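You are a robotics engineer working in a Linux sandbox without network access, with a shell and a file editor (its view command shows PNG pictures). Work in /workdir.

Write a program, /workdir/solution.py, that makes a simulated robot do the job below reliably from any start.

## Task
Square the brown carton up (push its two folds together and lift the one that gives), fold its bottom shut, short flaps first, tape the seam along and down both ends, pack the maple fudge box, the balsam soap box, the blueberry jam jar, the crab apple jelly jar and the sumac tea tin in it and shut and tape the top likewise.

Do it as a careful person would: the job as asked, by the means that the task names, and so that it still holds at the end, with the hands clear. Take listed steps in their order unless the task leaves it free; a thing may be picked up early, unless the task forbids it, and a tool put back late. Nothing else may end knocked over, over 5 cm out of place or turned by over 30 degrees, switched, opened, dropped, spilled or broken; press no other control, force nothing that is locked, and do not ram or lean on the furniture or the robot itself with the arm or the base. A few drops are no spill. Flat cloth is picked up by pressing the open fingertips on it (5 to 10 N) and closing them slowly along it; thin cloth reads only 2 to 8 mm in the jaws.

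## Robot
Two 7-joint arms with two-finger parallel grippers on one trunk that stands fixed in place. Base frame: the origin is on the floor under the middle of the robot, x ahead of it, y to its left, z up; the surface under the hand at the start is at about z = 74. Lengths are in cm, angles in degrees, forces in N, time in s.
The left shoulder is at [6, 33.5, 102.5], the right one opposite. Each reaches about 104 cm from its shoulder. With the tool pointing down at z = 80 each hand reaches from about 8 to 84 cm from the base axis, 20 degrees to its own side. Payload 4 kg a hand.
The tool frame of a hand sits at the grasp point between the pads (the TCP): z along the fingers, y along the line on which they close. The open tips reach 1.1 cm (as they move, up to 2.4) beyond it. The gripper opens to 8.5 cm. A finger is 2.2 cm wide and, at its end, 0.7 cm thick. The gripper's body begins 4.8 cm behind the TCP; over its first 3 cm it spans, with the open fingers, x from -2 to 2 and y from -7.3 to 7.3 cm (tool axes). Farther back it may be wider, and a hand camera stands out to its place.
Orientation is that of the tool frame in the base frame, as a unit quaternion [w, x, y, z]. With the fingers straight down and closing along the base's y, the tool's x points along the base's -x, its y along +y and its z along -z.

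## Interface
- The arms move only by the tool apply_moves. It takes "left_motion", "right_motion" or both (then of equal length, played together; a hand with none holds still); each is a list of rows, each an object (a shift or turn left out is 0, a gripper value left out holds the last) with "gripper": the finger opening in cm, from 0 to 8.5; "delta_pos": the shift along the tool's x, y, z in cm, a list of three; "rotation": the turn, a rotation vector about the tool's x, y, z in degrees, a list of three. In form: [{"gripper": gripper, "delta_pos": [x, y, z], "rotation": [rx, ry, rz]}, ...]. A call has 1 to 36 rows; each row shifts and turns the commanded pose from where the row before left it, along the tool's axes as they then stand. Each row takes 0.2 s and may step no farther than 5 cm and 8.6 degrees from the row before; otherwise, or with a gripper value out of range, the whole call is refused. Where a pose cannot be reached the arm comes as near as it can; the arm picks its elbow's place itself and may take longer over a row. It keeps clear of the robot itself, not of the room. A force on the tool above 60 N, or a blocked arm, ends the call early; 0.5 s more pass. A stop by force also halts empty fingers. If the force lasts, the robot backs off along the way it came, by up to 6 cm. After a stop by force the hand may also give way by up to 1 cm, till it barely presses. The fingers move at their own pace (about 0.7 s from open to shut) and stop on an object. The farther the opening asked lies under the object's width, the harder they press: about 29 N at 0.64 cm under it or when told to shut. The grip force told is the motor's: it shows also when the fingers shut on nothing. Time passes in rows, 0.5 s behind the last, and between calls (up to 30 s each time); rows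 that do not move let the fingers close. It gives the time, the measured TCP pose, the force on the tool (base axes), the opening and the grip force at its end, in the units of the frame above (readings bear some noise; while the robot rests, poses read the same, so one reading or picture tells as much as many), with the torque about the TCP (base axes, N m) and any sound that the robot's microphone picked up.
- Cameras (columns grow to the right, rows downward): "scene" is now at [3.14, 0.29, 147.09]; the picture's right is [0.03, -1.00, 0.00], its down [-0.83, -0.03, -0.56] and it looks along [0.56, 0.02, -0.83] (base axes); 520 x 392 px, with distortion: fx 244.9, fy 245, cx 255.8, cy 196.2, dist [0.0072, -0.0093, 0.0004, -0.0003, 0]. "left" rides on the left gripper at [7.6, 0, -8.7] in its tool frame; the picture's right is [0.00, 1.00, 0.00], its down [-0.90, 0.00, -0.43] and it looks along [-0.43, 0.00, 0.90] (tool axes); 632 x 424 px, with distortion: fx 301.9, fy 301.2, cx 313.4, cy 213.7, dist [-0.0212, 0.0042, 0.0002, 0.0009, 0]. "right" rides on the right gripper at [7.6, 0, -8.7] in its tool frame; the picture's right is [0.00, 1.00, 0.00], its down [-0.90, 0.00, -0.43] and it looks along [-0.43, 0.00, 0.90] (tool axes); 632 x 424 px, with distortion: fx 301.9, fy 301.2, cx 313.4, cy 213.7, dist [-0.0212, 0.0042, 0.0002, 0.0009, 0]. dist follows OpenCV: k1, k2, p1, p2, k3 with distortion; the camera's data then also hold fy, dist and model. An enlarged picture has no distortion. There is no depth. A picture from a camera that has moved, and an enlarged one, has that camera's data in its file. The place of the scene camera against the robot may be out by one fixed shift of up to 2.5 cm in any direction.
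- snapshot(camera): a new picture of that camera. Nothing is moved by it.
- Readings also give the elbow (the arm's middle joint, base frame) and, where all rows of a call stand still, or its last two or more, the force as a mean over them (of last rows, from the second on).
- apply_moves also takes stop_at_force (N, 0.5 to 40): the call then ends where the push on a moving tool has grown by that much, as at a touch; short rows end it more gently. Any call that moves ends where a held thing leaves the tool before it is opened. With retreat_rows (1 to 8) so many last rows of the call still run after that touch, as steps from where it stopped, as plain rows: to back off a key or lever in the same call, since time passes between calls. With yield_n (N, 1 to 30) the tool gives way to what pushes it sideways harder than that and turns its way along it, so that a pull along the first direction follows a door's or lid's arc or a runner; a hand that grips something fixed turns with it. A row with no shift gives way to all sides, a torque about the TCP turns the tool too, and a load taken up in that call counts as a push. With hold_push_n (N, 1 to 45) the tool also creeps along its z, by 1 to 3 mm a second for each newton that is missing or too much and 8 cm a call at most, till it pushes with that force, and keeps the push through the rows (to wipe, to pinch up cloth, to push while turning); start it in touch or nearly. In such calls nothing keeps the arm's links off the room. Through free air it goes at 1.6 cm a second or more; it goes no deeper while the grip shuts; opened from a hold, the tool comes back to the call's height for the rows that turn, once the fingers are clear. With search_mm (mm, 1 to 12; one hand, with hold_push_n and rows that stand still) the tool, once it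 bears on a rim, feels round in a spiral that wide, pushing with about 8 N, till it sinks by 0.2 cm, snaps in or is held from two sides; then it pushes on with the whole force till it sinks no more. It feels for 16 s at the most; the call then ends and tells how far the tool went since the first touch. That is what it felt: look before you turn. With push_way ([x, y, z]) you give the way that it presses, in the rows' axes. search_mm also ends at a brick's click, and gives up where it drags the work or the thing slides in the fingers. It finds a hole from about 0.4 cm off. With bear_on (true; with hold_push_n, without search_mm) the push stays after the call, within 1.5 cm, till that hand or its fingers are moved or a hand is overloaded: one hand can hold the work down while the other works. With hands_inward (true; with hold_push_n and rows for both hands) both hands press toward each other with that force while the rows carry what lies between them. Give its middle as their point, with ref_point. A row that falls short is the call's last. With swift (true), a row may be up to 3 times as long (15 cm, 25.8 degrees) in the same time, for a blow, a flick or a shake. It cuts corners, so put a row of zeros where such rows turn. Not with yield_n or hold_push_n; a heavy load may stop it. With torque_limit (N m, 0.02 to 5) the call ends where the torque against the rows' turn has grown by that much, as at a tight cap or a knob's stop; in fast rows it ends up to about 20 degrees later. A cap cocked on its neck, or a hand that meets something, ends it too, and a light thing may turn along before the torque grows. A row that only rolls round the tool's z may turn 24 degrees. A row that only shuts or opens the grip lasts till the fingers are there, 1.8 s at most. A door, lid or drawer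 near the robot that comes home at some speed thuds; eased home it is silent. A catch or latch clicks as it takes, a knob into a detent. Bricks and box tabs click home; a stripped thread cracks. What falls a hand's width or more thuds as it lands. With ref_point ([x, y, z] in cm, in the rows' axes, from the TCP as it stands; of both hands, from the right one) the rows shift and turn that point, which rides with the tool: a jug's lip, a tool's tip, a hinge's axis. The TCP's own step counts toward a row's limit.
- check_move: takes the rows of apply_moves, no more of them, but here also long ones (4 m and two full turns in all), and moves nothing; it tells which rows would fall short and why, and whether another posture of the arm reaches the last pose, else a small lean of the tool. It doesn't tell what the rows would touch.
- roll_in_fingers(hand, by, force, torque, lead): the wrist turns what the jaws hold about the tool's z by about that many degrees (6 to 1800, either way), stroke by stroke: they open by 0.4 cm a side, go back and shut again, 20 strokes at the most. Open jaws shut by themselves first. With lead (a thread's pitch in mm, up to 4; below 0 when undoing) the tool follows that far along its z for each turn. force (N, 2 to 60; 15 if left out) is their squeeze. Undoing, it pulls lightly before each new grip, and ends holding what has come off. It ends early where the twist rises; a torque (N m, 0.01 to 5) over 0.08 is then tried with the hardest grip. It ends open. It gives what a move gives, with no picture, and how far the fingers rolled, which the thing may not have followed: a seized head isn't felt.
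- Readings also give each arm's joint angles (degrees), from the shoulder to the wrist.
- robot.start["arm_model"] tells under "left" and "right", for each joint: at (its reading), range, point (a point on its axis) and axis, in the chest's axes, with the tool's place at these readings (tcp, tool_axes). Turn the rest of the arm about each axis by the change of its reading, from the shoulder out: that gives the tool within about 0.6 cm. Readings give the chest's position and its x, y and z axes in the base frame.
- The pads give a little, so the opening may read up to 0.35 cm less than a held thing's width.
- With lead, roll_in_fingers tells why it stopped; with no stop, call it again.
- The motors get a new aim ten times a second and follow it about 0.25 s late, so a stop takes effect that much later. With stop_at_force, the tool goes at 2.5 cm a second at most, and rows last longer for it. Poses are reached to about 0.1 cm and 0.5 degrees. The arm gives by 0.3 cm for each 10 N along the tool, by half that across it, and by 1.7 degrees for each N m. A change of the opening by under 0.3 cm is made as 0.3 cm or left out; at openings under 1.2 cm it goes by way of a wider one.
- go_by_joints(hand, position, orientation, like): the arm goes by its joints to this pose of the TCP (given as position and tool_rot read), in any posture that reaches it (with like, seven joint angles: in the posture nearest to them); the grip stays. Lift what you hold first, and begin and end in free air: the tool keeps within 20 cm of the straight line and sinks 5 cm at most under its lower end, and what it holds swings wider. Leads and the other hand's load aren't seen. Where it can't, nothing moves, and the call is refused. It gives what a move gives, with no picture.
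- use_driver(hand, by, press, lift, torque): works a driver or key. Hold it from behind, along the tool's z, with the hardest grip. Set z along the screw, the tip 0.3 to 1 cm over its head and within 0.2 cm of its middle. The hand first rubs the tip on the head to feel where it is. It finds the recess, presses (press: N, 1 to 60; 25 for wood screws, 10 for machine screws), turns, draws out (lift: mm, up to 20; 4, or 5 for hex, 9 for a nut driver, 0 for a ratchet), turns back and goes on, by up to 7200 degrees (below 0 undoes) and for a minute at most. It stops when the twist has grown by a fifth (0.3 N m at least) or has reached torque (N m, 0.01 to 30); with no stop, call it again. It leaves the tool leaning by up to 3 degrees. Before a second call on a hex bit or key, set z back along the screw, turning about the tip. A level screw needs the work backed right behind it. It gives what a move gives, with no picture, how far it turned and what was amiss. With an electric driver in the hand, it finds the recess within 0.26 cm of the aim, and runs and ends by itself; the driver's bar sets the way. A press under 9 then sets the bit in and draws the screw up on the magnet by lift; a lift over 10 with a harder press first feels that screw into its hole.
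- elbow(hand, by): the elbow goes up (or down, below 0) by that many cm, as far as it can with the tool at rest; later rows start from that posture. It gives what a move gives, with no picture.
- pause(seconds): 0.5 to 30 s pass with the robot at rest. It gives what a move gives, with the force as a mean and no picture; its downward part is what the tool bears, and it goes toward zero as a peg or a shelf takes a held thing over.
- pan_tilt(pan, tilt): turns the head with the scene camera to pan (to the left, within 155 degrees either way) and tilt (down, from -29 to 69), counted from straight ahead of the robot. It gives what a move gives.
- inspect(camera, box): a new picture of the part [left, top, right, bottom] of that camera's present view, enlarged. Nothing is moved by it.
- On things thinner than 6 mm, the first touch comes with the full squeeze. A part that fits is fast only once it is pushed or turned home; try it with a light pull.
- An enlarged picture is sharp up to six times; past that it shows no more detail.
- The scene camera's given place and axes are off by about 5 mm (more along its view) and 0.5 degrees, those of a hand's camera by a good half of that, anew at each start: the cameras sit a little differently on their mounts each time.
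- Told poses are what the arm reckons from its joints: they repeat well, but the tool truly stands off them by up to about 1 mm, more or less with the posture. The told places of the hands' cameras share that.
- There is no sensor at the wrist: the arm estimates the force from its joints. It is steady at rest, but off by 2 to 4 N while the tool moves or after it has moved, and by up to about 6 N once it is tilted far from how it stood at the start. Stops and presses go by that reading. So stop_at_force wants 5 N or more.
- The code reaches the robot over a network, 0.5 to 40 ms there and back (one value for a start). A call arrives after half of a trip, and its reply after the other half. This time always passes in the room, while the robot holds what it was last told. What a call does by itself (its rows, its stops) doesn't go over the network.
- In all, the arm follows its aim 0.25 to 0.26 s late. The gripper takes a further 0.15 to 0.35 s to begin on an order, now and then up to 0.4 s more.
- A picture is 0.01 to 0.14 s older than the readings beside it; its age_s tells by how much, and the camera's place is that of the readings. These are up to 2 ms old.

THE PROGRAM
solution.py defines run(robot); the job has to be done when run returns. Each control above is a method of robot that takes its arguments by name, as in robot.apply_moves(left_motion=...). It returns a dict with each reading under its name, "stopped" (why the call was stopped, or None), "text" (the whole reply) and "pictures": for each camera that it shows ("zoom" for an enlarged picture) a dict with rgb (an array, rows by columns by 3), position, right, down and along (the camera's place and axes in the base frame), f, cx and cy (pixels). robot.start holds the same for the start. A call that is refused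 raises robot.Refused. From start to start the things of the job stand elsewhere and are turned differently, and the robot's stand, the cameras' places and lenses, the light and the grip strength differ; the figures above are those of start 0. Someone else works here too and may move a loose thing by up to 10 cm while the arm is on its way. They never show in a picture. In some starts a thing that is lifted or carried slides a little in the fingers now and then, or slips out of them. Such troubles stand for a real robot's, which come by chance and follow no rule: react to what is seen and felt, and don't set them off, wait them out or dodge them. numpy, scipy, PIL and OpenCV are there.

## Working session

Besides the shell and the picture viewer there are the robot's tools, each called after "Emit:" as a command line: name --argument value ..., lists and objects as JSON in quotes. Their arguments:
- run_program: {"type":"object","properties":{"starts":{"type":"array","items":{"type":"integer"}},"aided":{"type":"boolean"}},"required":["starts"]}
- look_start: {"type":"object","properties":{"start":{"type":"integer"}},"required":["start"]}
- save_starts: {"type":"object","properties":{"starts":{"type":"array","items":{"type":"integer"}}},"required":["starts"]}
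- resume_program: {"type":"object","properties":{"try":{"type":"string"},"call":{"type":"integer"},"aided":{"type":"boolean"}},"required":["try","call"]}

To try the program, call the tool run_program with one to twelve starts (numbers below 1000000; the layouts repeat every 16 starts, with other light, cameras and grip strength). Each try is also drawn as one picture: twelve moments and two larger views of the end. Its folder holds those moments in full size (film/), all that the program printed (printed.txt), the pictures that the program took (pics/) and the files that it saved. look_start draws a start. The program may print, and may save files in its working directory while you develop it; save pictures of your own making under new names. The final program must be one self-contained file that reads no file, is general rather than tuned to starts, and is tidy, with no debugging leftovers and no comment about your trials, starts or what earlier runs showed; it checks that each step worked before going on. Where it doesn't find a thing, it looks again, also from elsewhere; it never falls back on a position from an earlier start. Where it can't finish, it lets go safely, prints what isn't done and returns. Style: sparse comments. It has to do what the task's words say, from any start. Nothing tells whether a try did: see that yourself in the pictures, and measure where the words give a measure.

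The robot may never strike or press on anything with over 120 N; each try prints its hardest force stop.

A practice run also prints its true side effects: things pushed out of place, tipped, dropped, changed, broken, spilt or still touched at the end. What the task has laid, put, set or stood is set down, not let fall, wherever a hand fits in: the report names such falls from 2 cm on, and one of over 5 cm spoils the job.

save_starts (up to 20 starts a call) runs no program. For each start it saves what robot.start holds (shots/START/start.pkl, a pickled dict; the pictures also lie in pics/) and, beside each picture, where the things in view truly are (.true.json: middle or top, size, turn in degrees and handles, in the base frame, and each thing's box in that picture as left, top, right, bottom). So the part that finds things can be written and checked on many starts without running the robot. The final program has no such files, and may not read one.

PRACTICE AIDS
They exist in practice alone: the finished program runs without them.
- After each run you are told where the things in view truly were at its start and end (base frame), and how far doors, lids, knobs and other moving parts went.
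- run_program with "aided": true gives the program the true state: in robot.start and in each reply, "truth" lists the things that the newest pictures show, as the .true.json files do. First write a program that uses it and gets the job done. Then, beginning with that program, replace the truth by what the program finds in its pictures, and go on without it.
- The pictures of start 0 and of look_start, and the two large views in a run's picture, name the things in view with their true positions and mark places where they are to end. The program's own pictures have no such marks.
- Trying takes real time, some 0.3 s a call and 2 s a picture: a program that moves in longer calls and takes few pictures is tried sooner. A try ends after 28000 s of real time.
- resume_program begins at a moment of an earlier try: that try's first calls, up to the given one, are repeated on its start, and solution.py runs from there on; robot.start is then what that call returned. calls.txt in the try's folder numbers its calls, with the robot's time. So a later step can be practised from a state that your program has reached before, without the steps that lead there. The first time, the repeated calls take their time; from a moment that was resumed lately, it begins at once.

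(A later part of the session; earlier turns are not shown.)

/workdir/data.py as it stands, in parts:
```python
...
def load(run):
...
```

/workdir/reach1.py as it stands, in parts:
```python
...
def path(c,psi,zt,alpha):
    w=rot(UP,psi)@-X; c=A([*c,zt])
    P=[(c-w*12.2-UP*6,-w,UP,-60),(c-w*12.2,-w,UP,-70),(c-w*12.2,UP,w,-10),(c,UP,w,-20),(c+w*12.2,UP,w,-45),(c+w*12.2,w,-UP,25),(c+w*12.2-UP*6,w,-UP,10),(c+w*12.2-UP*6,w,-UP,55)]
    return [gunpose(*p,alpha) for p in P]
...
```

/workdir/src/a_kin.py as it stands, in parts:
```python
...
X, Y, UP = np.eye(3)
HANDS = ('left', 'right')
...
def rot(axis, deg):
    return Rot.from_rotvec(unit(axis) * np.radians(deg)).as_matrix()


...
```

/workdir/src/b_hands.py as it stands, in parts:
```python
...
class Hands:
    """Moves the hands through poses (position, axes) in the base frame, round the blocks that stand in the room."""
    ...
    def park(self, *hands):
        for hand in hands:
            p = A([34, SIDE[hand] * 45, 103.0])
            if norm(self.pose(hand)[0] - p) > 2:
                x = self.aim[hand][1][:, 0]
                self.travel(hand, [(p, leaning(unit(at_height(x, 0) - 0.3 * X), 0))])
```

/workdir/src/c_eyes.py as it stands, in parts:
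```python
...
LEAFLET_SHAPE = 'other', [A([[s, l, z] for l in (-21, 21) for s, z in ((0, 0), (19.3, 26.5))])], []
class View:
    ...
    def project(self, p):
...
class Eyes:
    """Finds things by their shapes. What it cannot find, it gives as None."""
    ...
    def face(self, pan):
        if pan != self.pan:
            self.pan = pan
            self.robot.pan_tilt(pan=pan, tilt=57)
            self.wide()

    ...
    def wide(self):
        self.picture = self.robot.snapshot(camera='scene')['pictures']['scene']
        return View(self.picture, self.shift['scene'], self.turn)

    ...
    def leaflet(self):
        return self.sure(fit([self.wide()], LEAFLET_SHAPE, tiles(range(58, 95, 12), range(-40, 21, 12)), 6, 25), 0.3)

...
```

```bash
cd /workdir && for s in 57 60 64 65; do echo == $s; grep EYE runs/049_start$s/log.txt | cut -c1-130 | grep -E "between|in_carton|carton |flat_from" ; done | head -90
```

```text
== 57
EYE 9 flat_from_above [43.4, -15.4] -6 err [-0.64, -1.01, -1.16] 0.9 score 0.75
EYE 21 flat_from_above [43.4, -15.4] -6 err [-0.65, -1.01, -1.16] 0.9 score 0.75
EYE 32 between_fingers balsa [46.8, 12.5] -97 err [0.15, 0.0, -0.0] -0.4 score 0.50
EYE 44 between_fingers sumac None score 0.42
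EYE 54 flat_from_above [44.2, -14.4] -7 err [-0.0, -0.01, -0.0] 0.1 score 0.74
EYE 62 flat_from_above [45.0, -9.5] -7 err [0.11, -0.04, -0.0] 0.1 score 0.75
EYE 71 flat_from_above [45.0, -9.5] -7 err [0.11, -0.04, -0.0] 0.2 score 0.74
EYE 112 carton [39.9, -9.0] 80 err [-0.01, -0.28, -0.0] -0.9 score 0.56
EYE 119 carton [39.8, -9.1] 25 err [0.13, -0.13, -0.0] -0.4 score 0.53
EYE 200 carton [39.3, -9.2] 24 err [-0.02, 0.02, -0.0] -0.8 score 0.45
EYE 208 carton [39.3, -9.2] 24 err [-0.01, -0.0, -0.0] -0.8 score 0.47
EYE 221 carton [39.5, -8.9] 4 err [-0.04, 0.07, -0.0] -0.8 score 0.48
EYE 223 carton [39.5, -8.9] 4 err [-0.04, 0.06, -0.0] -0.8 score 0.48
EYE 229 carton [39.6, -9.0] 24 err [-0.09, -0.1, -0.0] -0.5 score 0.44
EYE 240 between_fingers maple None score 0.18
EYE 247 carton [39.6, -9.0] 24 err [-0.07, -0.07, -0.0] -0.5 score 0.49
EYE 253 between_fingers maple None score 0.43
EYE 260 in_carton maple [33.1, -12.0] 24 err [-0.13, -0.03, 0.5] -0.6 score 0.76
EYE 263 carton [39.6, -9.0] 24 err [-0.09, -0.07, -0.0] -0.5 score 0.47
EYE 269 between_fingers balsa None score 0.49
EYE 276 in_carton balsa [46.7, -5.9] 24 err [0.24, 0.04, 0.5] -0.5 score 0.92
EYE 280 carton [39.6, -9.0] 24 err [-0.09, -0.07, -0.0] -0.5 score 0.48
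EYE 285 between_fingers blueb None score 0.39
EYE 292 in_carton blueb [40.5, -8.7] 24 err [-0.04, -0.0, 0.5] 0.0 score 0.91
EYE 295 carton [39.6, -9.0] 24 err [-0.08, -0.08, -0.0] -0.5 score 0.48
EYE 301 between_fingers crab  [28.1, 23.0] 0 err [0.09, -0.09, -0.0] 0.0 score 0.53
EYE 308 in_carton crab  [40.9, -14.3] 24 err [-0.04, -0.1, 0.5] 0.0 score 0.98
EYE 312 carton [39.6, -9.0] 24 err [-0.09, -0.07, -0.0] -0.6 score 0.49
EYE 318 between_fingers sumac [62.1, 15.2] 0 err [0.08, 0.15, -0.0] 0.0 score 0.54
EYE 325 in_carton sumac [36.3, -4.4] 24 err [-0.09, 0.32, 0.5] 0.0 score 0.49
EYE 328 carton [39.6, -9.0] 24 err [-0.09, -0.07, -0.0] -0.6 score 0.49
EYE 335 carton [39.6, -9.0] 24 err [-0.08, -0.05, -0.0] -0.6 score 0.46
== 60
EYE 8 flat_from_above [35.8, -12.2] -1 err [0.66, 0.64, 0.68] 1.2 score 0.64
EYE 22 flat_from_above [35.8, -12.1] -1 err [0.66, 0.66, 0.68] 1.1 score 0.64
EYE 33 between_fingers crab  [49.3, 11.3] 0 err [0.05, -0.16, -0.0] 0.0 score 0.70
EYE 43 flat_from_above [35.0, -12.7] -2 err [-0.11, 0.08, -0.0] 0.1 score 0.63
EYE 52 flat_from_above [35.0, -12.7] -2 err [-0.1, 0.11, -0.0] 0.1 score 0.64
EYE 96 carton [47.2, -11.4] 79 err [0.18, -0.1, -0.0] -1.5 score 0.45
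EYE 104 carton [47.3, -11.6] 15 err [0.11, -0.01, -0.0] -2.5 score 0.39
EYE 212 carton [46.8, -11.7] 14 err [0.11, 0.09, -0.0] -2.6 score 0.37
EYE 222 carton [46.8, -11.7] 14 err [0.11, 0.08, -0.0] -2.6 score 0.39
== 64
EYE 9 flat_from_above [63.6, -29.5] 22 err [0.68, -1.45, 0.89] 0.2 score 0.79
EYE 21 flat_from_above [63.6, -29.5] 22 err [0.68, -1.44, 0.88] 0.2 score 0.79
EYE 33 between_fingers sumac None score 0.39
EYE 45 between_fingers blueb [52.0, 7.9] 0 err [0.35, 0.21, -0.0] 0.0 score 0.53
EYE 58 between_fingers balsa [66.4, 3.8] -62 err [0.26, -0.06, -0.0] -0.9 score 0.60
EYE 68 between_fingers balsa [66.3, 3.6] -71 err [0.26, -0.07, -0.0] -0.5 score 0.61
EYE 78 between_fingers balsa [66.3, 3.5] -70 err [0.22, -0.05, -0.0] -1.0 score 0.61
EYE 88 flat_from_above [62.3, -28.3] 22 err [-0.01, 0.11, -0.0] -0.1 score 0.79
EYE 96 flat_from_above [61.1, -24.5] 22 err [-0.04, 0.08, -0.0] -0.2 score 0.77
EYE 107 flat_from_above [61.1, -24.5] 22 err [-0.02, 0.11, -0.0] -0.3 score 0.67
EYE 148 carton [48.3, -11.7] 80 err [0.26, -0.16, -0.0] -0.8 score 0.43
EYE 155 carton [47.8, -11.8] 14 err [0.24, 0.27, -0.0] -2.0 score 0.44
EYE 265 carton [47.4, -11.4] 15 err [0.15, 0.55, -0.0] -1.2 score 0.36
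EYE 275 carton [47.5, -11.6] 13 err [0.14, 0.29, -0.0] -2.8 score 0.38
EYE 290 carton [47.7, -11.5] 13 err [-0.27, 0.48, -0.0] -2.9 score 0.30
EYE 297 between_fingers maple [44.4, 23.7] 29 err [-0.67, -0.03, -0.0] 0.2 score 0.59
EYE 304 in_carton maple [40.6, -13.1] 13 err [-0.2, 0.06, 0.5] -0.2 score 0.71
EYE 307 carton [48.0, -11.9] 15 err [-0.02, 0.09, -0.0] -0.9 score 0.30
EYE 313 between_fingers balsa [66.3, 27.4] -70 err [-0.34, -0.03, -0.0] 0.2 score 0.51
EYE 320 in_carton balsa [55.4, -9.8] 14 err [0.34, 0.06, 0.5] -0.6 score 0.95
EYE 323 carton [48.0, -11.9] 15 err [-0.01, 0.07, -0.0] -0.9 score 0.30
EYE 328 between_fingers blueb None score 0.44
EYE 335 in_carton blueb [48.9, -11.6] 15 err [0.18, 0.01, 0.5] 0.0 score 0.99
EYE 338 carton [47.7, -11.6] 13 err [-0.28, 0.42, -0.0] -2.7 score 0.31
EYE 345 between_fingers crab  [39.5, 11.5] 0 err [0.57, -1.27, -0.0] 0.0 score 0.54
EYE 352 in_carton crab  [48.4, -17.1] 13 err [0.19, -0.2, 0.5] 0.0 score 1.02
EYE 355 carton [48.0, -11.9] 15 err [-0.04, 0.1, -0.0] -0.8 score 0.30
EYE 362 between_fingers sumac None score 0.44
EYE 369 in_carton sumac None score 0.39
EYE 372 carton [47.7, -11.6] 14 err [-0.24, 0.39, -0.0] -2.1 score 0.29
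EYE 378 carton [47.9, -11.2] 14 err [-0.17, 0.25, -0.0] -1.4 score 0.33
== 65
EYE 9 flat_from_above [37.2, -31.8] 0 err [0.22, 1.17, -0.52] 0.1 score 0.78
EYE 22 flat_from_above [37.2, -31.8] 0 err [0.21, 1.18, -0.5] 0.1 score 0.78
EYE 34 between_fingers sumac [53.9, -10.8] 0 err [0.11, -0.19, -0.0] 0.0 score 0.53
EYE 46 between_fingers maple None score 0.41
EYE 58 between_fingers crab  [31.9, -7.6] 0 err [0.27, -0.11, -0.0] 0.0 score 0.61
EYE 71 between_fingers blueb [20.6, -5.4] 0 err [-0.01, -0.01, -0.0] 0.0 score 0.55
EYE 83 between_fingers blueb [20.7, -5.2] 0 err [-0.05, -0.05, -0.0] 0.0 score 0.59
EYE 94 flat_from_above [37.1, -33.0] 0 err [0.12, 0.03, -0.0] 0.4 score 0.78
EYE 106 flat_from_above [37.1, -33.0] 0 err [0.12, 0.04, -0.0] 0.4 score 0.73
EYE 148 carton [47.4, -11.6] 81 err [0.07, -0.47, -0.0] 0.7 score 0.64
EYE 156 carton [47.5, -11.8] 17 err [0.41, -0.14, -0.0] -0.0 score 0.52
EYE 237 carton [47.0, -12.0] 17 err [0.24, -0.06, -0.0] -0.4 score 0.53
EYE 247 carton [47.0, -12.0] 17 err [0.22, -0.06, -0.0] -0.4 score 0.54
EYE 262 carton [47.3, -11.5] 17 err [0.14, 0.01, -0.0] -0.4 score 0.47
```

View /workdir/runs/049_start65/film.png

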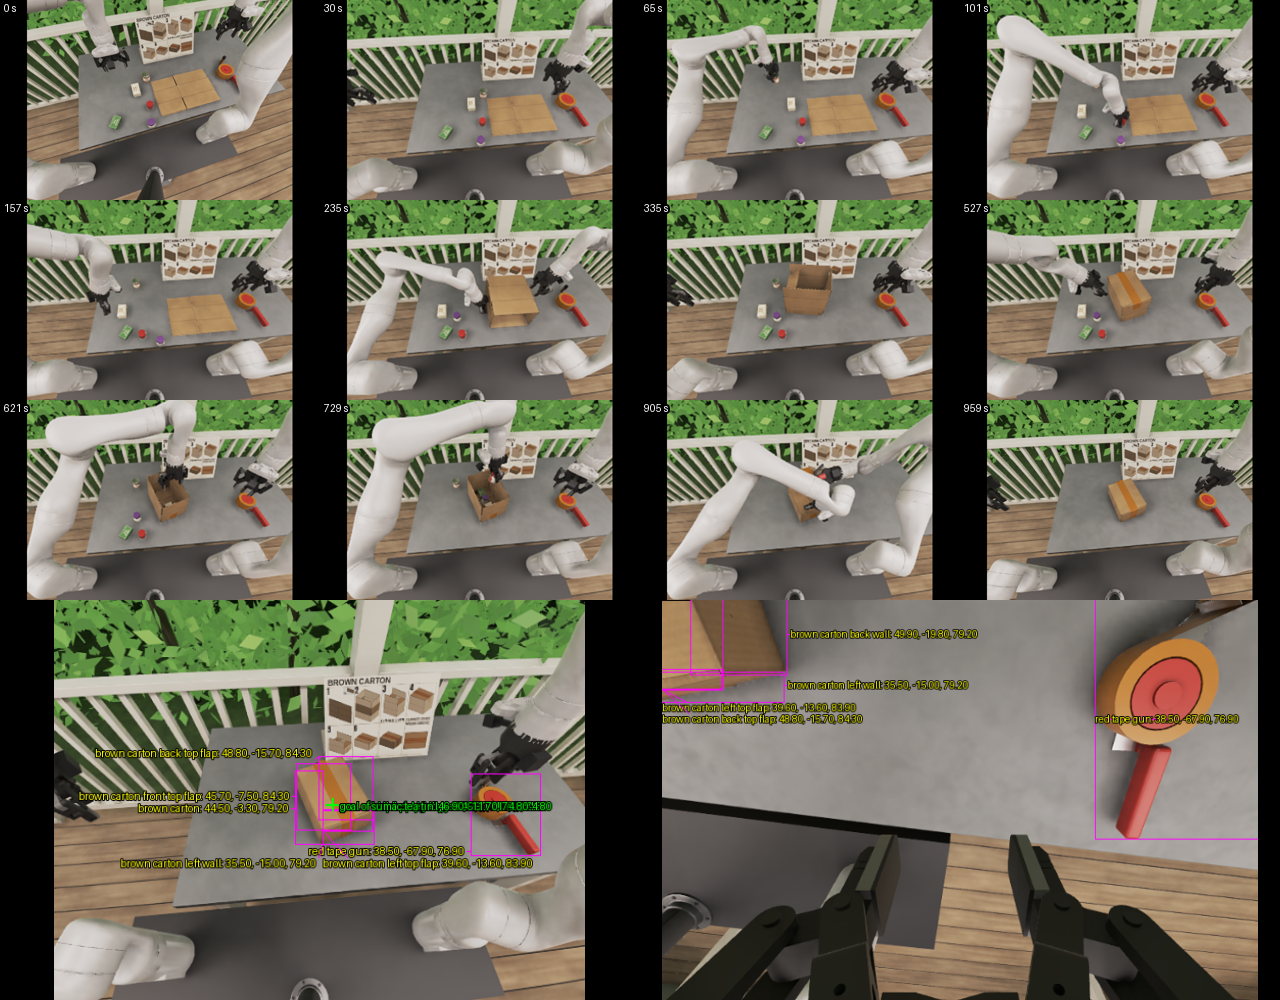

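```bash
cd /workdir && ./lg 049_start64 172 250 125 | grep -v "^EYE.*carton"
```

```text
172 t364 shut:1428 r[51.4,-13.6,94.9] F[-4,-3,17] g6.2/5   
173 t369 shut:1430 l[39.0,-14.1,95.3] F[4,-1,6] g7.2/2   
174 t371 shut:1431 l[39.0,-14.2,94.6] F[1,1,18] g7.4/6   
175 t372 shut:1433 r[51.4,-13.7,95.0] F[-2,-2,1] g6.0/0 stopped in row 2 (right hand): LEFT; 
176 t373 shut:1433 r[51.4,-13.6,97.3] F[-1,-1,-1] g6.0/0   
177 t375 shut:1434 r[53.3,-21.3,102.4] F[-3,-2,0] g6.0/0   
178 t377 take_gun:1516 r[53.3,-21.3,102.4] F[-3,-2,0] g6.5/0   
179 t380 take_gun:1516 r[58.4,-62.0,96.9] F[0,-1,-1] g6.5/0   
EYE 180 gun [54.0,-63.6] 22 err [0.0,-0.04,-0.0] 0.1 score 0.76
181 t382 take_gun:1521 r[58.2,-61.9,84.0] F[-1,0,-1] g6.5/0   
182 t385 take_gun:1522 r[58.2,-62.0,76.9] F[-1,-1,0] g6.5/0   
183 t387 take_gun:1523 r[58.2,-62.0,76.9] F[-1,-2,0] g2.2/25   
EYE 184 gun_in_hand [-0.06 -0.    0.3  -0.61] score 0.76
185 t391 take_gun:1530 r[48.1,-60.1,86.3] F[-2,-2,-5] g2.2/25   
186 t394 take_gun:1531 r[53.4,-27.9,114.4] F[-4,-3,-7] g2.2/25   
EYE 187 gun_in_hand [ 0.45 -0.   -0.4   4.73] score 0.76
188 t398 lay_tape:1571 r[66.4,-7.2,113.3] F[-3,-2,-6] g2.2/26   
EYE 189 gun_in_hand [ 0.43 -0.   -0.38  4.8 ] score 0.76
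190 t400 lay_tape:1573 r[66.2,-7.2,105.0] F[-4,-3,-7] g2.2/24   
191 t400 feel_wall:1545 r[65.9,-7.3,105.0] F[-5,-3,-4] g2.2/25   
192 t401 feel_wall:1545 r[65.6,-7.4,105.0] F[-4,-3,-4] g2.2/25   
193 t402 feel_wall:1545 r[65.3,-7.4,105.0] F[-3,-3,-5] g2.2/25   
194 t404 feel_wall:1545 r[65.0,-7.4,105.0] F[-1,-3,-5] g2.2/25   
195 t404 feel_wall:1545 r[64.7,-7.5,105.0] F[-3,-3,-5] g2.2/25   
196 t405 feel_wall:1545 r[64.5,-7.6,105.0] F[-3,-4,-4] g2.2/25   
197 t406 feel_wall:1545 r[64.2,-7.7,105.0] F[-2,-1,-5] g2.2/25   
198 t406 feel_wall:1545 r[63.9,-7.7,105.0] F[0,-1,-4] g2.2/24   
199 t410 lay_tape:1575 r[67.8,-6.7,109.4] F[-1,-2,-6] g2.3/24   
200 t413 lay_tape:1576 r[53.4,-27.8,114.6] F[-2,-4,-7] g2.2/25   
EYE 201 gun_in_hand [ 0.56 -0.   -0.52  6.  ] score 0.76
202 t416 lay_tape:1571 r[66.3,-7.2,113.4] F[-3,-4,-5] g2.2/25   
EYE 203 gun_in_hand [ 0.57  0.   -0.56  6.19] score 0.76
204 t419 lay_tape:1573 r[66.2,-7.2,105.1] F[-4,-4,-6] g2.2/25   
205 t419 feel_wall:1545 r[66.0,-7.3,105.1] F[-3,-2,-4] g2.2/25   
206 t420 feel_wall:1545 r[65.7,-7.3,105.1] F[-4,-3,-5] g2.2/25   
207 t421 feel_wall:1545 r[65.4,-7.4,105.1] F[-4,-3,-5] g2.2/25   
208 t422 feel_wall:1545 r[65.1,-7.4,105.2] F[-4,-2,-4] g2.2/25   
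209 t422 feel_wall:1545 r[64.8,-7.5,105.1] F[-4,-3,-5] g2.2/25   
210 t423 feel_wall:1545 r[64.4,-7.5,105.2] F[-2,-2,-6] g2.2/25   
211 t424 feel_wall:1545 r[64.2,-7.6,105.1] F[-3,-3,-6] g2.2/24   
212 t424 feel_wall:1545 r[64.0,-7.7,105.2] F[-1,-1,-4] g2.2/25   
213 t428 lay_tape:1575 r[67.9,-6.7,109.5] F[-1,-2,-4] g2.3/24   
214 t431 lay_tape:1576 r[53.5,-27.9,114.8] F[-3,-4,-6] g2.2/25   
EYE 215 gun_in_hand [ 1.28 -0.   -1.96 15.84] score 0.76
216 t434 lay_tape:1571 r[66.3,-6.9,114.0] F[-4,-4,-4] g2.2/25   
EYE 217 gun_in_hand [ 1.26 -0.   -2.   16.32] score 0.76
218 t435 lay_tape:1573 r[66.2,-7.0,105.7] F[-3,-2,-4] g2.2/24   
219 t436 feel_wall:1545 r[65.9,-7.0,105.8] F[-4,-3,-5] g2.2/25   
220 t437 feel_wall:1545 r[65.6,-7.0,105.7] F[-2,-2,-4] g2.2/24   
221 t437 feel_wall:1545 r[65.3,-7.1,105.8] F[-3,-2,-5] g2.2/24   
222 t438 feel_wall:1545 r[65.0,-7.2,105.7] F[-2,-2,-3] g2.2/26   
223 t439 feel_wall:1545 r[64.8,-7.3,105.7] F[-2,-2,-6] g2.2/25   
224 t440 feel_wall:1545 r[64.5,-7.4,105.7] F[-4,-3,-5] g2.2/25   
225 t440 feel_wall:1545 r[64.2,-7.4,105.7] F[-2,-2,-5] g2.2/25   
226 t441 feel_wall:1545 r[63.9,-7.5,105.8] F[-1,-3,-4] g2.2/24   
227 t445 lay_tape:1575 r[67.8,-6.6,110.1] F[0,-4,-4] g2.4/25  rip 
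228 t450 lay_tape:1579 r[51.0,-10.8,111.4] F[0,-1,-3] g2.2/25  rip,rip 
EYE 229 gun_in_hand [ 1.43  0.   -2.21 17.6 ] score 0.76
230 t453 lay_tape:1582 r[42.7,-12.8,111.5] F[-1,-1,4] g2.2/25  rip,rip 
231 t455 lay_tape:1585 l[38.8,-14.2,95.8] F[-2,-1,-1] g6.8/0 stopped in row 4 (left hand): LEFT; 
232 t456 lay_tape:1585 l[39.1,-14.3,98.6] F[-2,-1,1] g7.2/0   
233 t461 lay_tape:1586 l[45.9,-4.0,95.5] F[0,0,-1] g5.0/0   
234 t462 lay_tape:1587 l[45.9,-4.2,95.1] F[-1,0,23] g5.2/4   
EYE 235 gun_in_hand [ 1.45  0.   -2.23 17.85] score 0.76
236 t469 lay_tape:1590 r[21.0,-18.0,107.9] F[-4,-3,-5] g2.2/25  rip,rip,rip,rip 
237 t470 lay_tape:1591 r[20.2,-18.2,108.9] F[-1,-2,-5] g2.2/25   
EYE 238 gun_in_hand [ 1.56 -0.   -2.04 15.78] score 0.76
239 t472 lay_tape:1593 r[20.2,-18.3,106.8] F[-4,-1,-6] g2.2/25   
240 t472 feel_wall:1545 r[20.7,-18.2,106.9] F[-4,-3,-4] g2.2/24   
241 t473 feel_wall:1545 r[21.0,-18.2,106.9] F[-4,-2,-4] g2.2/24   
242 t474 feel_wall:1545 r[21.3,-18.1,106.9] F[-5,-2,-5] g2.2/25   
243 t474 feel_wall:1545 r[21.6,-18.0,106.9] F[-3,-4,-5] g2.2/25   
244 t475 feel_wall:1545 r[21.9,-18.0,106.9] F[-3,-4,-4] g2.2/24   
245 t476 feel_wall:1545 r[22.1,-17.9,106.9] F[-3,-4,-6] g2.2/25   
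246 t476 feel_wall:1545 r[22.4,-17.8,106.9] F[-5,-3,-5] g2.2/25   
247 t477 feel_wall:1545 r[22.7,-17.8,106.9] F[-7,-4,-5] g2.2/24   
248 t480 lay_tape:1595 r[23.2,-17.6,102.1] F[-6,-4,-4] g2.3/25  rip 
249 t483 lay_tape:1597 r[21.8,-18.0,114.9] F[-3,-2,-6] g2.2/25   
250 t485 lay_tape:1598 r[53.3,-27.7,115.6] F[-3,-3,-4] g2.2/24  snap 
```

```bash
cd /workdir && cp solution.py /tmp/keep_solution.py && ls v | head -30; ls runs | head -8; cat data.py vt.py | head -70
```

```text
a.png
all0.png
all1.png
m.png
m2.png
two.py
003_start1
004_start1
005_start7
006_start7
007_start7
008_start7
009_start7
010_start7
import pickle,glob,cv2,numpy as np
def load(run):
    out=[]
    with open(sorted(glob.glob(f'runs/{run}/data.pkl'))[-1],'rb') as f:
        while True:
            try: d=pickle.load(f)
            except EOFError: break
            d['pic']['rgb']=cv2.imdecode(np.frombuffer(d['pic'].pop('png'),np.uint8),1)[...,::-1].copy()
            d['T']={t['name']:t for t in d['truth'] or []}
            out.append(d)
    return out
def sheet(ims,cols,scale=1,out='v/m.png'):
    ims=[cv2.resize(i,None,fx=scale,fy=scale,interpolation=cv2.INTER_AREA) for i in ims]
    h=max(i.shape[0] for i in ims);w=max(i.shape[1] for i in ims)
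    M=np.zeros((h*((len(ims)+cols-1)//cols),w*cols,3),np.uint8)
    for k,i in enumerate(ims):
        if i.ndim==2: i=np.repeat((np.clip(i,0,1)*255).astype(np.uint8)[...,None],3,2)
        M[k//cols*h:k//cols*h+i.shape[0],k%cols*w:k%cols*w+i.shape[1]]=i
    cv2.imwrite(out,M[...,::-1])
import sys,time,vis0
from data import load,sheet
exec(''.join(open('src/'+f).read() for f in ('a_kin.py','c_eyes.py')))
def tspot(T,n):
    t=T[n]
    if n=='brown carton':
        f=Spot(at_height(t['centre'],TABLE),t['yaw']+90); return Spot(f.at(l=-8.5),f.yaw)
    if n=='red tape gun':
        g=Spot(at_height(t['centre'],GUN_LEVEL),t['yaw']); return Spot(g.at(-8.9,-1.67),g.yaw)
    if n=='carton leaflet':
        L=Spot(at_height(t['centre'],TABLE),t['yaw']+90); return Spot(L.at(-9.65),L.yaw)
    return Spot(at_height(t['centre'],TABLE),t['yaw'])
def draw(im,v,shape,spot,col=(255,255,0)):
    for c in shape[1]+shape[2]:
        p,n=v.outline(c,spot,60); px=v.project(spot.c+p@rot(UP,spot.yaw).T)
        for q in px: cv2.circle(im,(int(round(q[0]*8)),int(round(q[1]*8))),5,col,-1,cv2.LINE_AA,3)
def tbox(T,z):
    g=lambda n:A(T['brown carton'+n]['centre']) if 'brown carton'+n in T else None
    f=g(''); yaw=T['brown carton']['yaw']
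    if g(' back wall') is not None: c=(f+g(' back wall'))/2
    elif g(' left wall') is not None and g(' right wall') is not None: c=(g(' left wall')+g(' right wall'))/2
    else:
        w=g(' left wall') if g(' left wall') is not None else g(' right wall'); s=frame(yaw)[0]
        if w is None: return None
        c=w-s*12*np.sign((w-f)@s)
    return Spot(at_height(c,z),wrap(yaw-45,180)+45)
```

```bash
cd /workdir && cat > solution.py <<'E'
def run(robot):
    import cv2
    robot.pan_tilt(pan=-8, tilt=45)
    r = robot.snapshot(camera='scene')
    cv2.imwrite('s.png', r['pictures']['scene']['rgb'][..., ::-1])
E
python3 - <<'E'
import sys; sys.path.insert(0,'.')
from data import *
for run in ('049_start57','049_start60','049_start65'):
    D=load(run)
    print(run,[(d['call'],d['kind'],d['cam']) for d in D if d['call']<25])
E
```

```text
049_start57 [(6, 'face', 'scene'), (7, 'leaflet', 'scene'), (8, 'flat_from_above', 'scene'), (9, 'flat_from_above', 'zoom'), (11, 'measure_hand_camera', 'left'), (13, 'measure_hand_camera', 'left'), (16, 'measure_hand_camera', 'right'), (18, 'measure_hand_camera', 'right'), (20, 'flat_from_above', 'scene'), (21, 'flat_from_above', 'zoom'), (22, 'leaflet', 'scene'), (23, 'gun_from_above', 'scene'), (24, 'gun_from_above', 'right')]
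049_start60 [(5, 'face', 'scene'), (6, 'leaflet', 'scene'), (7, 'flat_from_above', 'scene'), (8, 'flat_from_above', 'zoom'), (12, 'measure_hand_camera', 'left'), (14, 'measure_hand_camera', 'left'), (17, 'measure_hand_camera', 'right'), (19, 'measure_hand_camera', 'right'), (21, 'flat_from_above', 'scene'), (22, 'flat_from_above', 'zoom'), (23, 'leaflet', 'scene'), (24, 'gun_from_above', 'scene')]
049_start65 [(6, 'face', 'scene'), (7, 'leaflet', 'scene'), (8, 'flat_from_above', 'scene'), (9, 'flat_from_above', 'zoom'), (11, 'measure_hand_camera', 'left'), (13, 'measure_hand_camera', 'left'), (17, 'measure_hand_camera', 'right'), (19, 'measure_hand_camera', 'right'), (21, 'flat_from_above', 'scene'), (22, 'flat_from_above', 'zoom'), (23, 'leaflet', 'scene'), (24, 'gun_from_above', 'scene')]
```

```bash
cd /workdir && cat src/a_kin.py src/b_hands.py src/c_eyes.py > solution.py && cat >> solution.py <<'E'


def run(robot):
    hands = Hands(robot); eyes = Eyes(robot, hands)
    hands.park(*HANDS); eyes.face(-5)
    L = eyes.leaflet()
    v = eyes.wide()
    px = v.project(L.c + LEAFLET_SHAPE[1][0] @ rot(UP, L.yaw).T)
    lo, hi = np.maximum(px.min(0), 0), px.max(0)
    for i, (a, b) in enumerate(((0, .55), (.45, 1))):
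        box = [int(lo[0] + a * (hi[0] - lo[0])), int(lo[1]), int(lo[0] + b * (hi[0] - lo[0])), int(hi[1])]
        r = robot.inspect(camera='scene', box=box)
        cv2.imwrite('leaf%d.png' % i, r['pictures']['zoom']['rgb'][..., ::-1])
E
```

```text
(no output)
```

Emit:
run_program --starts '[57]' --aided true

```text
start 57: the program ran to its end; ended at 12 s after 10 calls; force stops 0; side effects: none; picture: runs/050_start57/film.png
truly, at the start (base frame, cm): brown carton middle [45.2, -6.0, 74.2], turned -97.0 degrees; maple fudge box middle [39.0, 21.6, 75.7], turned -175.0 degrees; brown carton inside top [40.7, -5.4, 82.8], turned -97.0 degrees; balsam soap box middle [46.8, 12.6, 75.4], turned -97.0 degrees; blueberry jam jar middle [25.6, 8.4, 77.0], turned 78.0 degrees; crab apple jelly jar middle [28.0, 23.1, 77.0], turned -141.0 degrees; sumac tea tin middle [58.6, 10.9, 77.1], turned -121.0 degrees; carton leaflet middle [71.6, -18.0, 87.3], turned -106.0 degrees; brown carton front top flap middle [54.5, -7.1, 74.2], turned to 0.0 degrees (shut 90.0, open 0.0); brown carton left top flap middle [54.5, -3.5, 74.9], turned to 0.0 degrees (shut 90.0, open 0.0); brown carton left wall middle [45.6, -2.5, 74.9], turned to 2.0 degrees (shut 90.0, open 0.0); brown carton back top flap middle [52.5, -23.9, 75.2], turned to 0.0 degrees (shut 90.0, open 0.0); brown carton back wall middle [43.2, -22.8, 75.2], turned to 178.0 degrees (shut 90.0, open 0.0); brown carton left bottom flap middle [36.6, -1.4, 74.9], turned to 0.0 degrees (shut 90.0, open 0.0); brown carton front bottom flap middle [35.8, -4.9, 74.2], turned to 0.0 degrees (shut 90.0, open 0.0); brown carton back bottom flap middle [33.9, -21.7, 75.2], turned to 0.0 degrees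 (shut 90.0, open 0.0)
truly, at the end (base frame, cm): brown carton middle [45.2, -6.0, 74.2], turned -97.0 degrees; maple fudge box middle [39.0, 21.6, 75.7], turned -175.0 degrees; brown carton inside top [40.7, -5.4, 82.8], turned -97.0 degrees; balsam soap box middle [46.8, 12.6, 75.4], turned -97.0 degrees; blueberry jam jar middle [25.6, 8.4, 77.0], turned 78.0 degrees; crab apple jelly jar middle [28.0, 23.1, 77.0], turned -141.0 degrees; sumac tea tin middle [58.6, 10.9, 77.1], turned -121.0 degrees; red tape gun middle [38.1, -42.1, 76.9], turned 8.0 degrees; brown carton right bottom flap middle [33.8, -25.3, 74.5], turned to -0.0 degrees (shut 90.0, open 0.0); brown carton right wall middle [42.8, -26.3, 74.5], turned to 2.0 degrees (shut 90.0, open 0.0); brown carton back bottom flap middle [33.9, -21.7, 75.2], turned to 0.0 degrees (shut 90.0, open 0.0); brown carton back wall middle [43.2, -22.8, 75.2], turned to 178.0 degrees (shut 90.0, open 0.0); brown carton right top flap middle [51.7, -27.4, 74.5], turned to -0.0 degrees (shut 90.0, open 0.0); brown carton back top flap middle [52.5, -23.9, 75.2], turned to 0.0 degrees (shut 90.0, open 0.0)
truly, parts that move: brown carton front top flap turns from 90 (shut) to 0 (open) degrees: 0 at the start, 0 to 0 on the way, 0 at the end; brown carton left top flap turns from 90 (shut) to 0 (open) degrees: 0 at the start, 0 to 0 on the way, 0 at the end; brown carton left wall turns from 90 (shut) to 0 (open) degrees: 2 at the start, 2 to 2 on the way, 2 at the end; brown carton back top flap turns from 90 (shut) to 0 (open) degrees: 0 at the start, 0 to 0 on the way, 0 at the end; brown carton back wall turns from 90 (shut) to 0 (open) degrees: 178 at the start, 178 to 178 on the way, 178 at the end; brown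 carton left bottom flap turns from 90 (shut) to 0 (open) degrees: 0 at the start, 0 to 0 on the way, 0 at the end; brown carton front bottom flap turns from 90 (shut) to 0 (open) degrees: 0 at the start, 0 to 0 on the way, 0 at the end; brown carton back bottom flap turns from 90 (shut) to 0 (open) degrees: 0 at the start, 0 to 0 on the way, 0 at the end
```

```bash
cd /workdir && python3 -c "
import cv2,numpy as np
a=[cv2.imread('runs/050_start57/leaf%d.png'%i) for i in (0,1)]
h=min(x.shape[0] for x in a); cv2.imwrite('v/m.png',np.hstack([x[:h] for x in a])); print([x.shape for x in a])"
```

```text
[(392, 520, 3), (392, 520, 3)]
```

View /workdir/v/m.png

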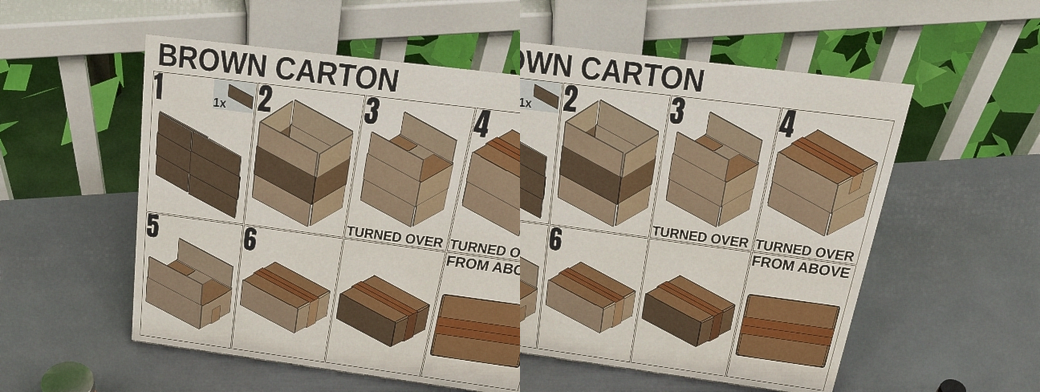

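```bash
cd /workdir && python3 -c "
import cv2,numpy as np
a=cv2.imread('runs/050_start57/leaf1.png'); b=cv2.imread('runs/050_start57/leaf0.png')
c=[a[120:245,245:370],b[235:360,135:260],a[245:370,10:135],a[255:380,110:235]]
cv2.imwrite('v/m.png',np.vstack([np.hstack([cv2.resize(x,None,fx=4,fy=4,interpolation=cv2.INTER_CUBIC) for x in c[i:i+2]]) for i in (0,2)]))"
```

```text
(no output)
```

View /workdir/v/m.png

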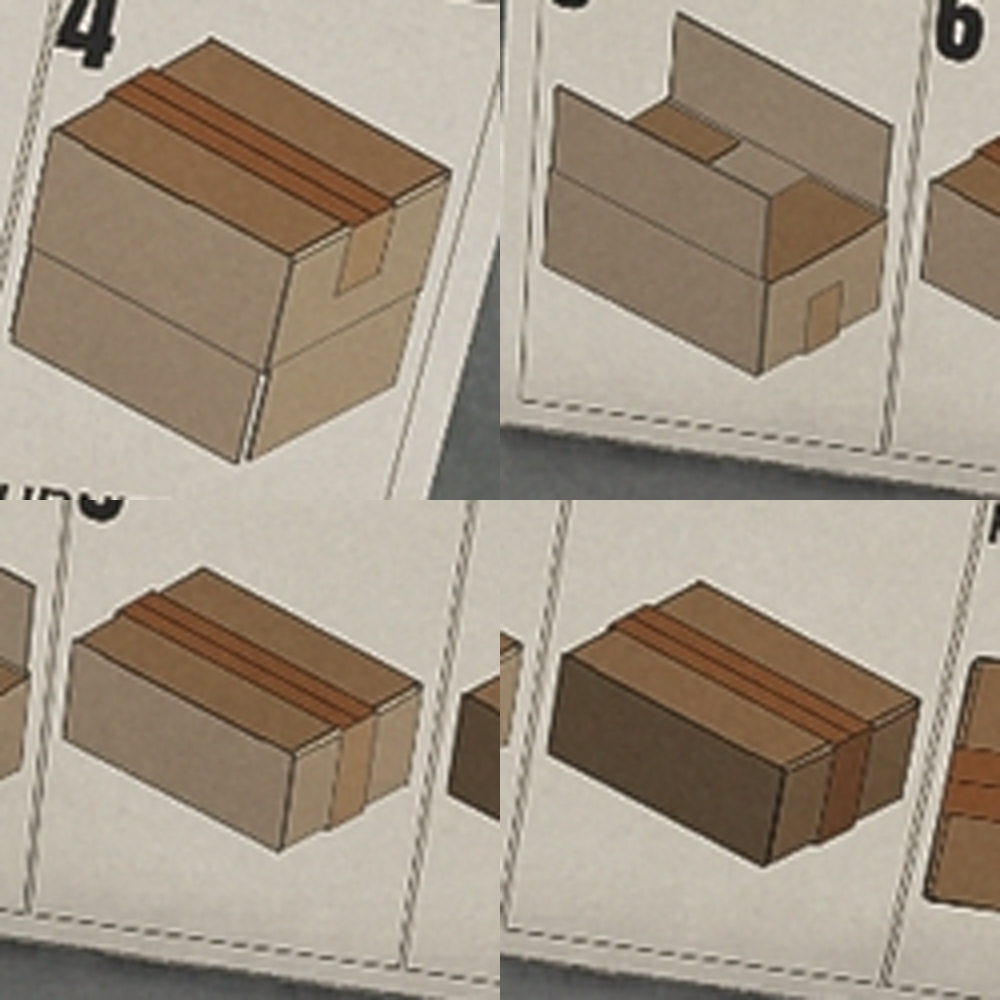

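```bash
cd /workdir && ./lg 049_start64 400 505 110 | grep -v "feel_wall\|gun_in_hand" | cut -c1-110; for s in 57 65; do echo == $s; grep -E "lay_tape.*(rip|snap)" runs/049_start$s/log.txt | sed 's/ appl / /' | cut -c1-100;  done
```

```text
400 t860 shut:1434 r[53.3,-20.9,94.0] F[-2,1,-1] g6.0/0   
401 t862 take_gun:1516 r[53.2,-20.8,94.0] F[-2,1,-1] g6.5/0   
402 t866 take_gun:1516 r[58.3,-61.9,96.7] F[-1,0,-2] g6.5/0   
EYE 403 gun [54.0,-63.5] 22 err [0.11,-0.07,-0.0] 0.2 score 0.76
404 t868 take_gun:1521 r[58.3,-61.8,83.8] F[0,-1,-1] g6.5/0   
405 t871 take_gun:1522 r[58.2,-61.7,76.7] F[-2,-2,0] g6.5/0   
406 t872 take_gun:1523 r[58.3,-61.7,76.8] F[-2,-2,0] g2.2/25   
408 t876 take_gun:1530 r[48.0,-60.0,86.1] F[-1,-3,-5] g2.2/25   
409 t880 take_gun:1531 r[53.2,-27.4,106.0] F[-4,-3,-6] g2.2/24   
411 t883 lay_tape:1571 r[66.5,-7.6,105.3] F[-5,-3,-6] g2.2/24   
413 t885 lay_tape:1573 r[66.4,-7.5,97.1] F[-4,-3,-6] g2.2/25   
419 t893 lay_tape:1575 r[69.0,-6.9,101.4] F[-3,-3,-5] g2.3/25  rip,snap,rip 
420 t898 lay_tape:1579 r[52.3,-10.9,102.7] F[-1,-2,-1] g2.2/24  rip 
422 t902 lay_tape:1582 r[43.0,-13.2,102.9] F[-3,-1,2] g2.2/25  rip,rip 
423 t903 lay_tape:1585 l[38.9,-13.6,87.5] F[-3,-3,0] g7.0/0 stopped in row 4 (left hand): LEFT; 
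424 t904 lay_tape:1585 l[39.1,-13.8,90.2] F[-1,0,0] g7.0/0   
425 t909 lay_tape:1586 l[46.0,-3.4,87.1] F[1,0,-1] g5.0/0   
426 t911 lay_tape:1587 l[46.0,-3.4,86.7] F[0,2,22] g5.2/4   
428 t917 lay_tape:1590 r[22.6,-18.1,99.8] F[-4,-2,-6] g2.2/25  rip,rip,rip,rip 
429 t918 lay_tape:1591 r[21.8,-18.3,100.5] F[-3,-3,-5] g2.2/25   
431 t919 lay_tape:1593 r[21.8,-18.3,98.4] F[-4,-2,-5] g2.2/25   
439 t927 lay_tape:1595 r[24.1,-17.8,93.6] F[-7,-4,-5] g2.2/25   
440 t930 lay_tape:1597 r[23.1,-18.0,106.4] F[-4,-2,-5] g2.2/25   
441 t932 lay_tape:1598 r[53.1,-28.1,106.8] F[-4,-3,-5] g2.2/25  snap 
443 t935 lay_tape:1571 r[66.4,-7.4,105.3] F[-4,-4,-4] g2.2/25   
445 t937 lay_tape:1573 r[66.3,-7.5,97.0] F[-2,-4,-5] g2.2/25   
450 t944 lay_tape:1575 r[69.3,-6.8,101.5] F[-2,-2,-5] g2.3/25  rip,snap,rip 
451 t949 lay_tape:1579 r[52.4,-10.9,102.8] F[-2,-3,-2] g2.2/25  rip,rip 
453 t952 lay_tape:1582 r[42.9,-13.2,103.0] F[-3,-4,4] g2.2/25  rip,rip 
455 t958 lay_tape:1590 r[22.8,-18.1,99.7] F[-3,-3,-6] g2.2/25  rip,rip,rip,rip 
456 t959 lay_tape:1591 r[22.0,-18.3,100.6] F[-4,-1,-6] g2.2/25   
458 t961 lay_tape:1593 r[21.9,-18.3,98.5] F[-5,-2,-3] g2.2/24   
465 t968 lay_tape:1595 r[24.2,-17.7,93.7] F[-6,-3,-5] g2.3/24   
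466 t970 lay_tape:1597 r[23.1,-18.0,106.5] F[-3,-2,-5] g2.2/25   
467 t973 lay_tape:1598 r[53.0,-28.2,106.8] F[-4,-3,-6] g2.2/25  snap 
469 t976 lay_tape:1571 r[66.4,-7.4,105.5] F[-4,-2,-4] g2.2/25   
471 t978 lay_tape:1573 r[66.2,-7.4,97.3] F[-4,-2,-4] g2.2/24   
476 t984 lay_tape:1575 r[68.9,-6.8,101.7] F[-1,-3,-6] g2.4/25  rip,snap,rip 
477 t990 lay_tape:1579 r[52.1,-11.0,103.0] F[0,-2,-2] g2.2/25  rip,rip 
479 t993 lay_tape:1582 r[42.6,-13.3,103.2] F[-3,-2,3] g2.2/25  rip,rip 
481 t1000 lay_tape:1590 r[22.3,-18.4,99.9] F[-3,-4,-4] g2.2/25  rip,rip,rip,rip 
482 t1001 lay_tape:1591 r[21.4,-18.5,100.9] F[-3,-2,-6] g2.2/25   
484 t1002 lay_tape:1593 r[21.4,-18.5,98.8] F[-3,-3,-6] g2.2/24   
493 t1011 lay_tape:1595 r[24.4,-17.8,94.0] F[-7,-4,-3] g2.4/25   
494 t1013 lay_tape:1597 r[23.3,-18.2,106.8] F[-3,-3,-5] g2.2/25   
495 t1016 lay_tape:1598 r[53.0,-28.3,107.2] F[-3,-2,-4] g2.2/24  snap 
497 t1019 put_gun_back:1535 r[46.6,-59.7,91.8] F[-2,-3,-6] g2.2/25   
499 t1024 put_gun_back:1537 r[56.7,-62.4,77.5] F[-1,-1,-3] g2.2/25   
500 t1025 tape:1612 r[56.6,-62.5,77.4] F[1,-1,0] g5.0/0   
501 t1027 back_off:335 r[56.4,-62.5,89.4] F[-1,-2,-2] g5.0/0   
502 t1030 back_off:336 r[34.1,-45.2,103.0] F[0,-2,-1] g5.0/0   
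503 t1031 tape:1617 l[46.0,-3.5,87.3] F[0,-2,-1] g5.0/0 stopped in row 3 (left hand): LEFT; 
504 t1032 tape:1617 l[45.9,-3.5,90.6] F[1,-1,-3] g5.0/0   
505 t1033 tape:1618 l[44.1,4.3,94.7] F[0,-2,-2] g5.0/0   
== 57
162 t337 lay_tape:1575 r[58.4,-0.6,109.2] F[-1,2,-4] g2.3/30  rip 
163 t343 lay_tape:1579 r[43.2,-7.5,110.6] F[-2,3,2] g2.2/30  rip, rip 
165 t346 lay_tape:1582 r[35.5,-11.0,110.6] F[-3,2,3] g2.2/30  rip, rip 
171 t361 lay_tape:1590 r[15.5,-20.2,107.6] F[-4,1,-3] g2.2/30  rip, rip, rip, rip 
183 t372 lay_tape:1595 r[17.2,-19.4,101.4] F[-8,0,-4] g2.2/29  rip, rip 
184 t374 lay_tape:1597 r[16.2,-19.9,114.1] F[-5,2,-4] g2.2/30  snap 
375 t819 lay_tape:1575 r[58.9,-0.2,101.0] F[-1,4,-3] g2.3/30  rip, snap, rip, rip 
376 t825 lay_tape:1579 r[43.5,-7.3,102.2] F[-4,3,1] g2.2/29  rip 
378 t828 lay_tape:1582 r[35.2,-11.1,102.2] F[-3,2,3] g2.2/30  rip, rip 
384 t843 lay_tape:1590 r[16.0,-19.9,99.2] F[-4,1,-4] g2.2/30  rip, rip, rip, rip 
396 t854 lay_tape:1595 r[17.6,-19.0,93.1] F[-10,-1,-3] g2.2/30  rip, snap, rip 
397 t856 lay_tape:1597 r[16.7,-19.4,105.7] F[-4,1,-3] g2.2/30  snap 
== 65
200 t447 lay_tape:1575 r[67.4,-6.0,109.2] F[3,-1,-8] g2.2/38  rip, rip 
201 t452 lay_tape:1579 r[51.3,-10.8,110.6] F[3,0,-4] g2.2/38  rip 
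203 t455 lay_tape:1582 r[43.0,-13.2,110.7] F[3,0,2] g2.2/38  rip, rip 
209 t471 lay_tape:1590 r[22.2,-19.6,107.6] F[1,-1,-6] g2.2/38  rip, rip, rip, rip 
220 t482 lay_tape:1595 r[23.5,-19.2,101.5] F[-4,-1,-4] g2.2/38  rip 
221 t484 lay_tape:1597 r[22.5,-19.6,114.1] F[-1,-4,-8] g2.2/38  snap 
396 t896 lay_tape:1575 r[67.4,-5.7,101.0] F[5,-1,-5] g2.3/38  snap, rip, rip 
397 t902 lay_tape:1579 r[51.2,-10.6,102.2] F[1,-2,-1] g2.2/38  rip 
399 t905 lay_tape:1582 r[42.7,-13.1,102.2] F[2,-1,3] g2.2/37  rip, rip 
405 t921 lay_tape:1590 r[22.3,-19.1,99.4] F[1,-2,-6] g2.2/38  rip, rip, rip 
417 t932 lay_tape:1595 r[23.9,-18.5,93.1] F[-5,-1,-5] g2.2/38  rip, rip, snap, rip 
418 t935 lay_tape:1597 r[22.9,-18.9,105.9] F[1,-1,-8] g2.2/38  snap 
```

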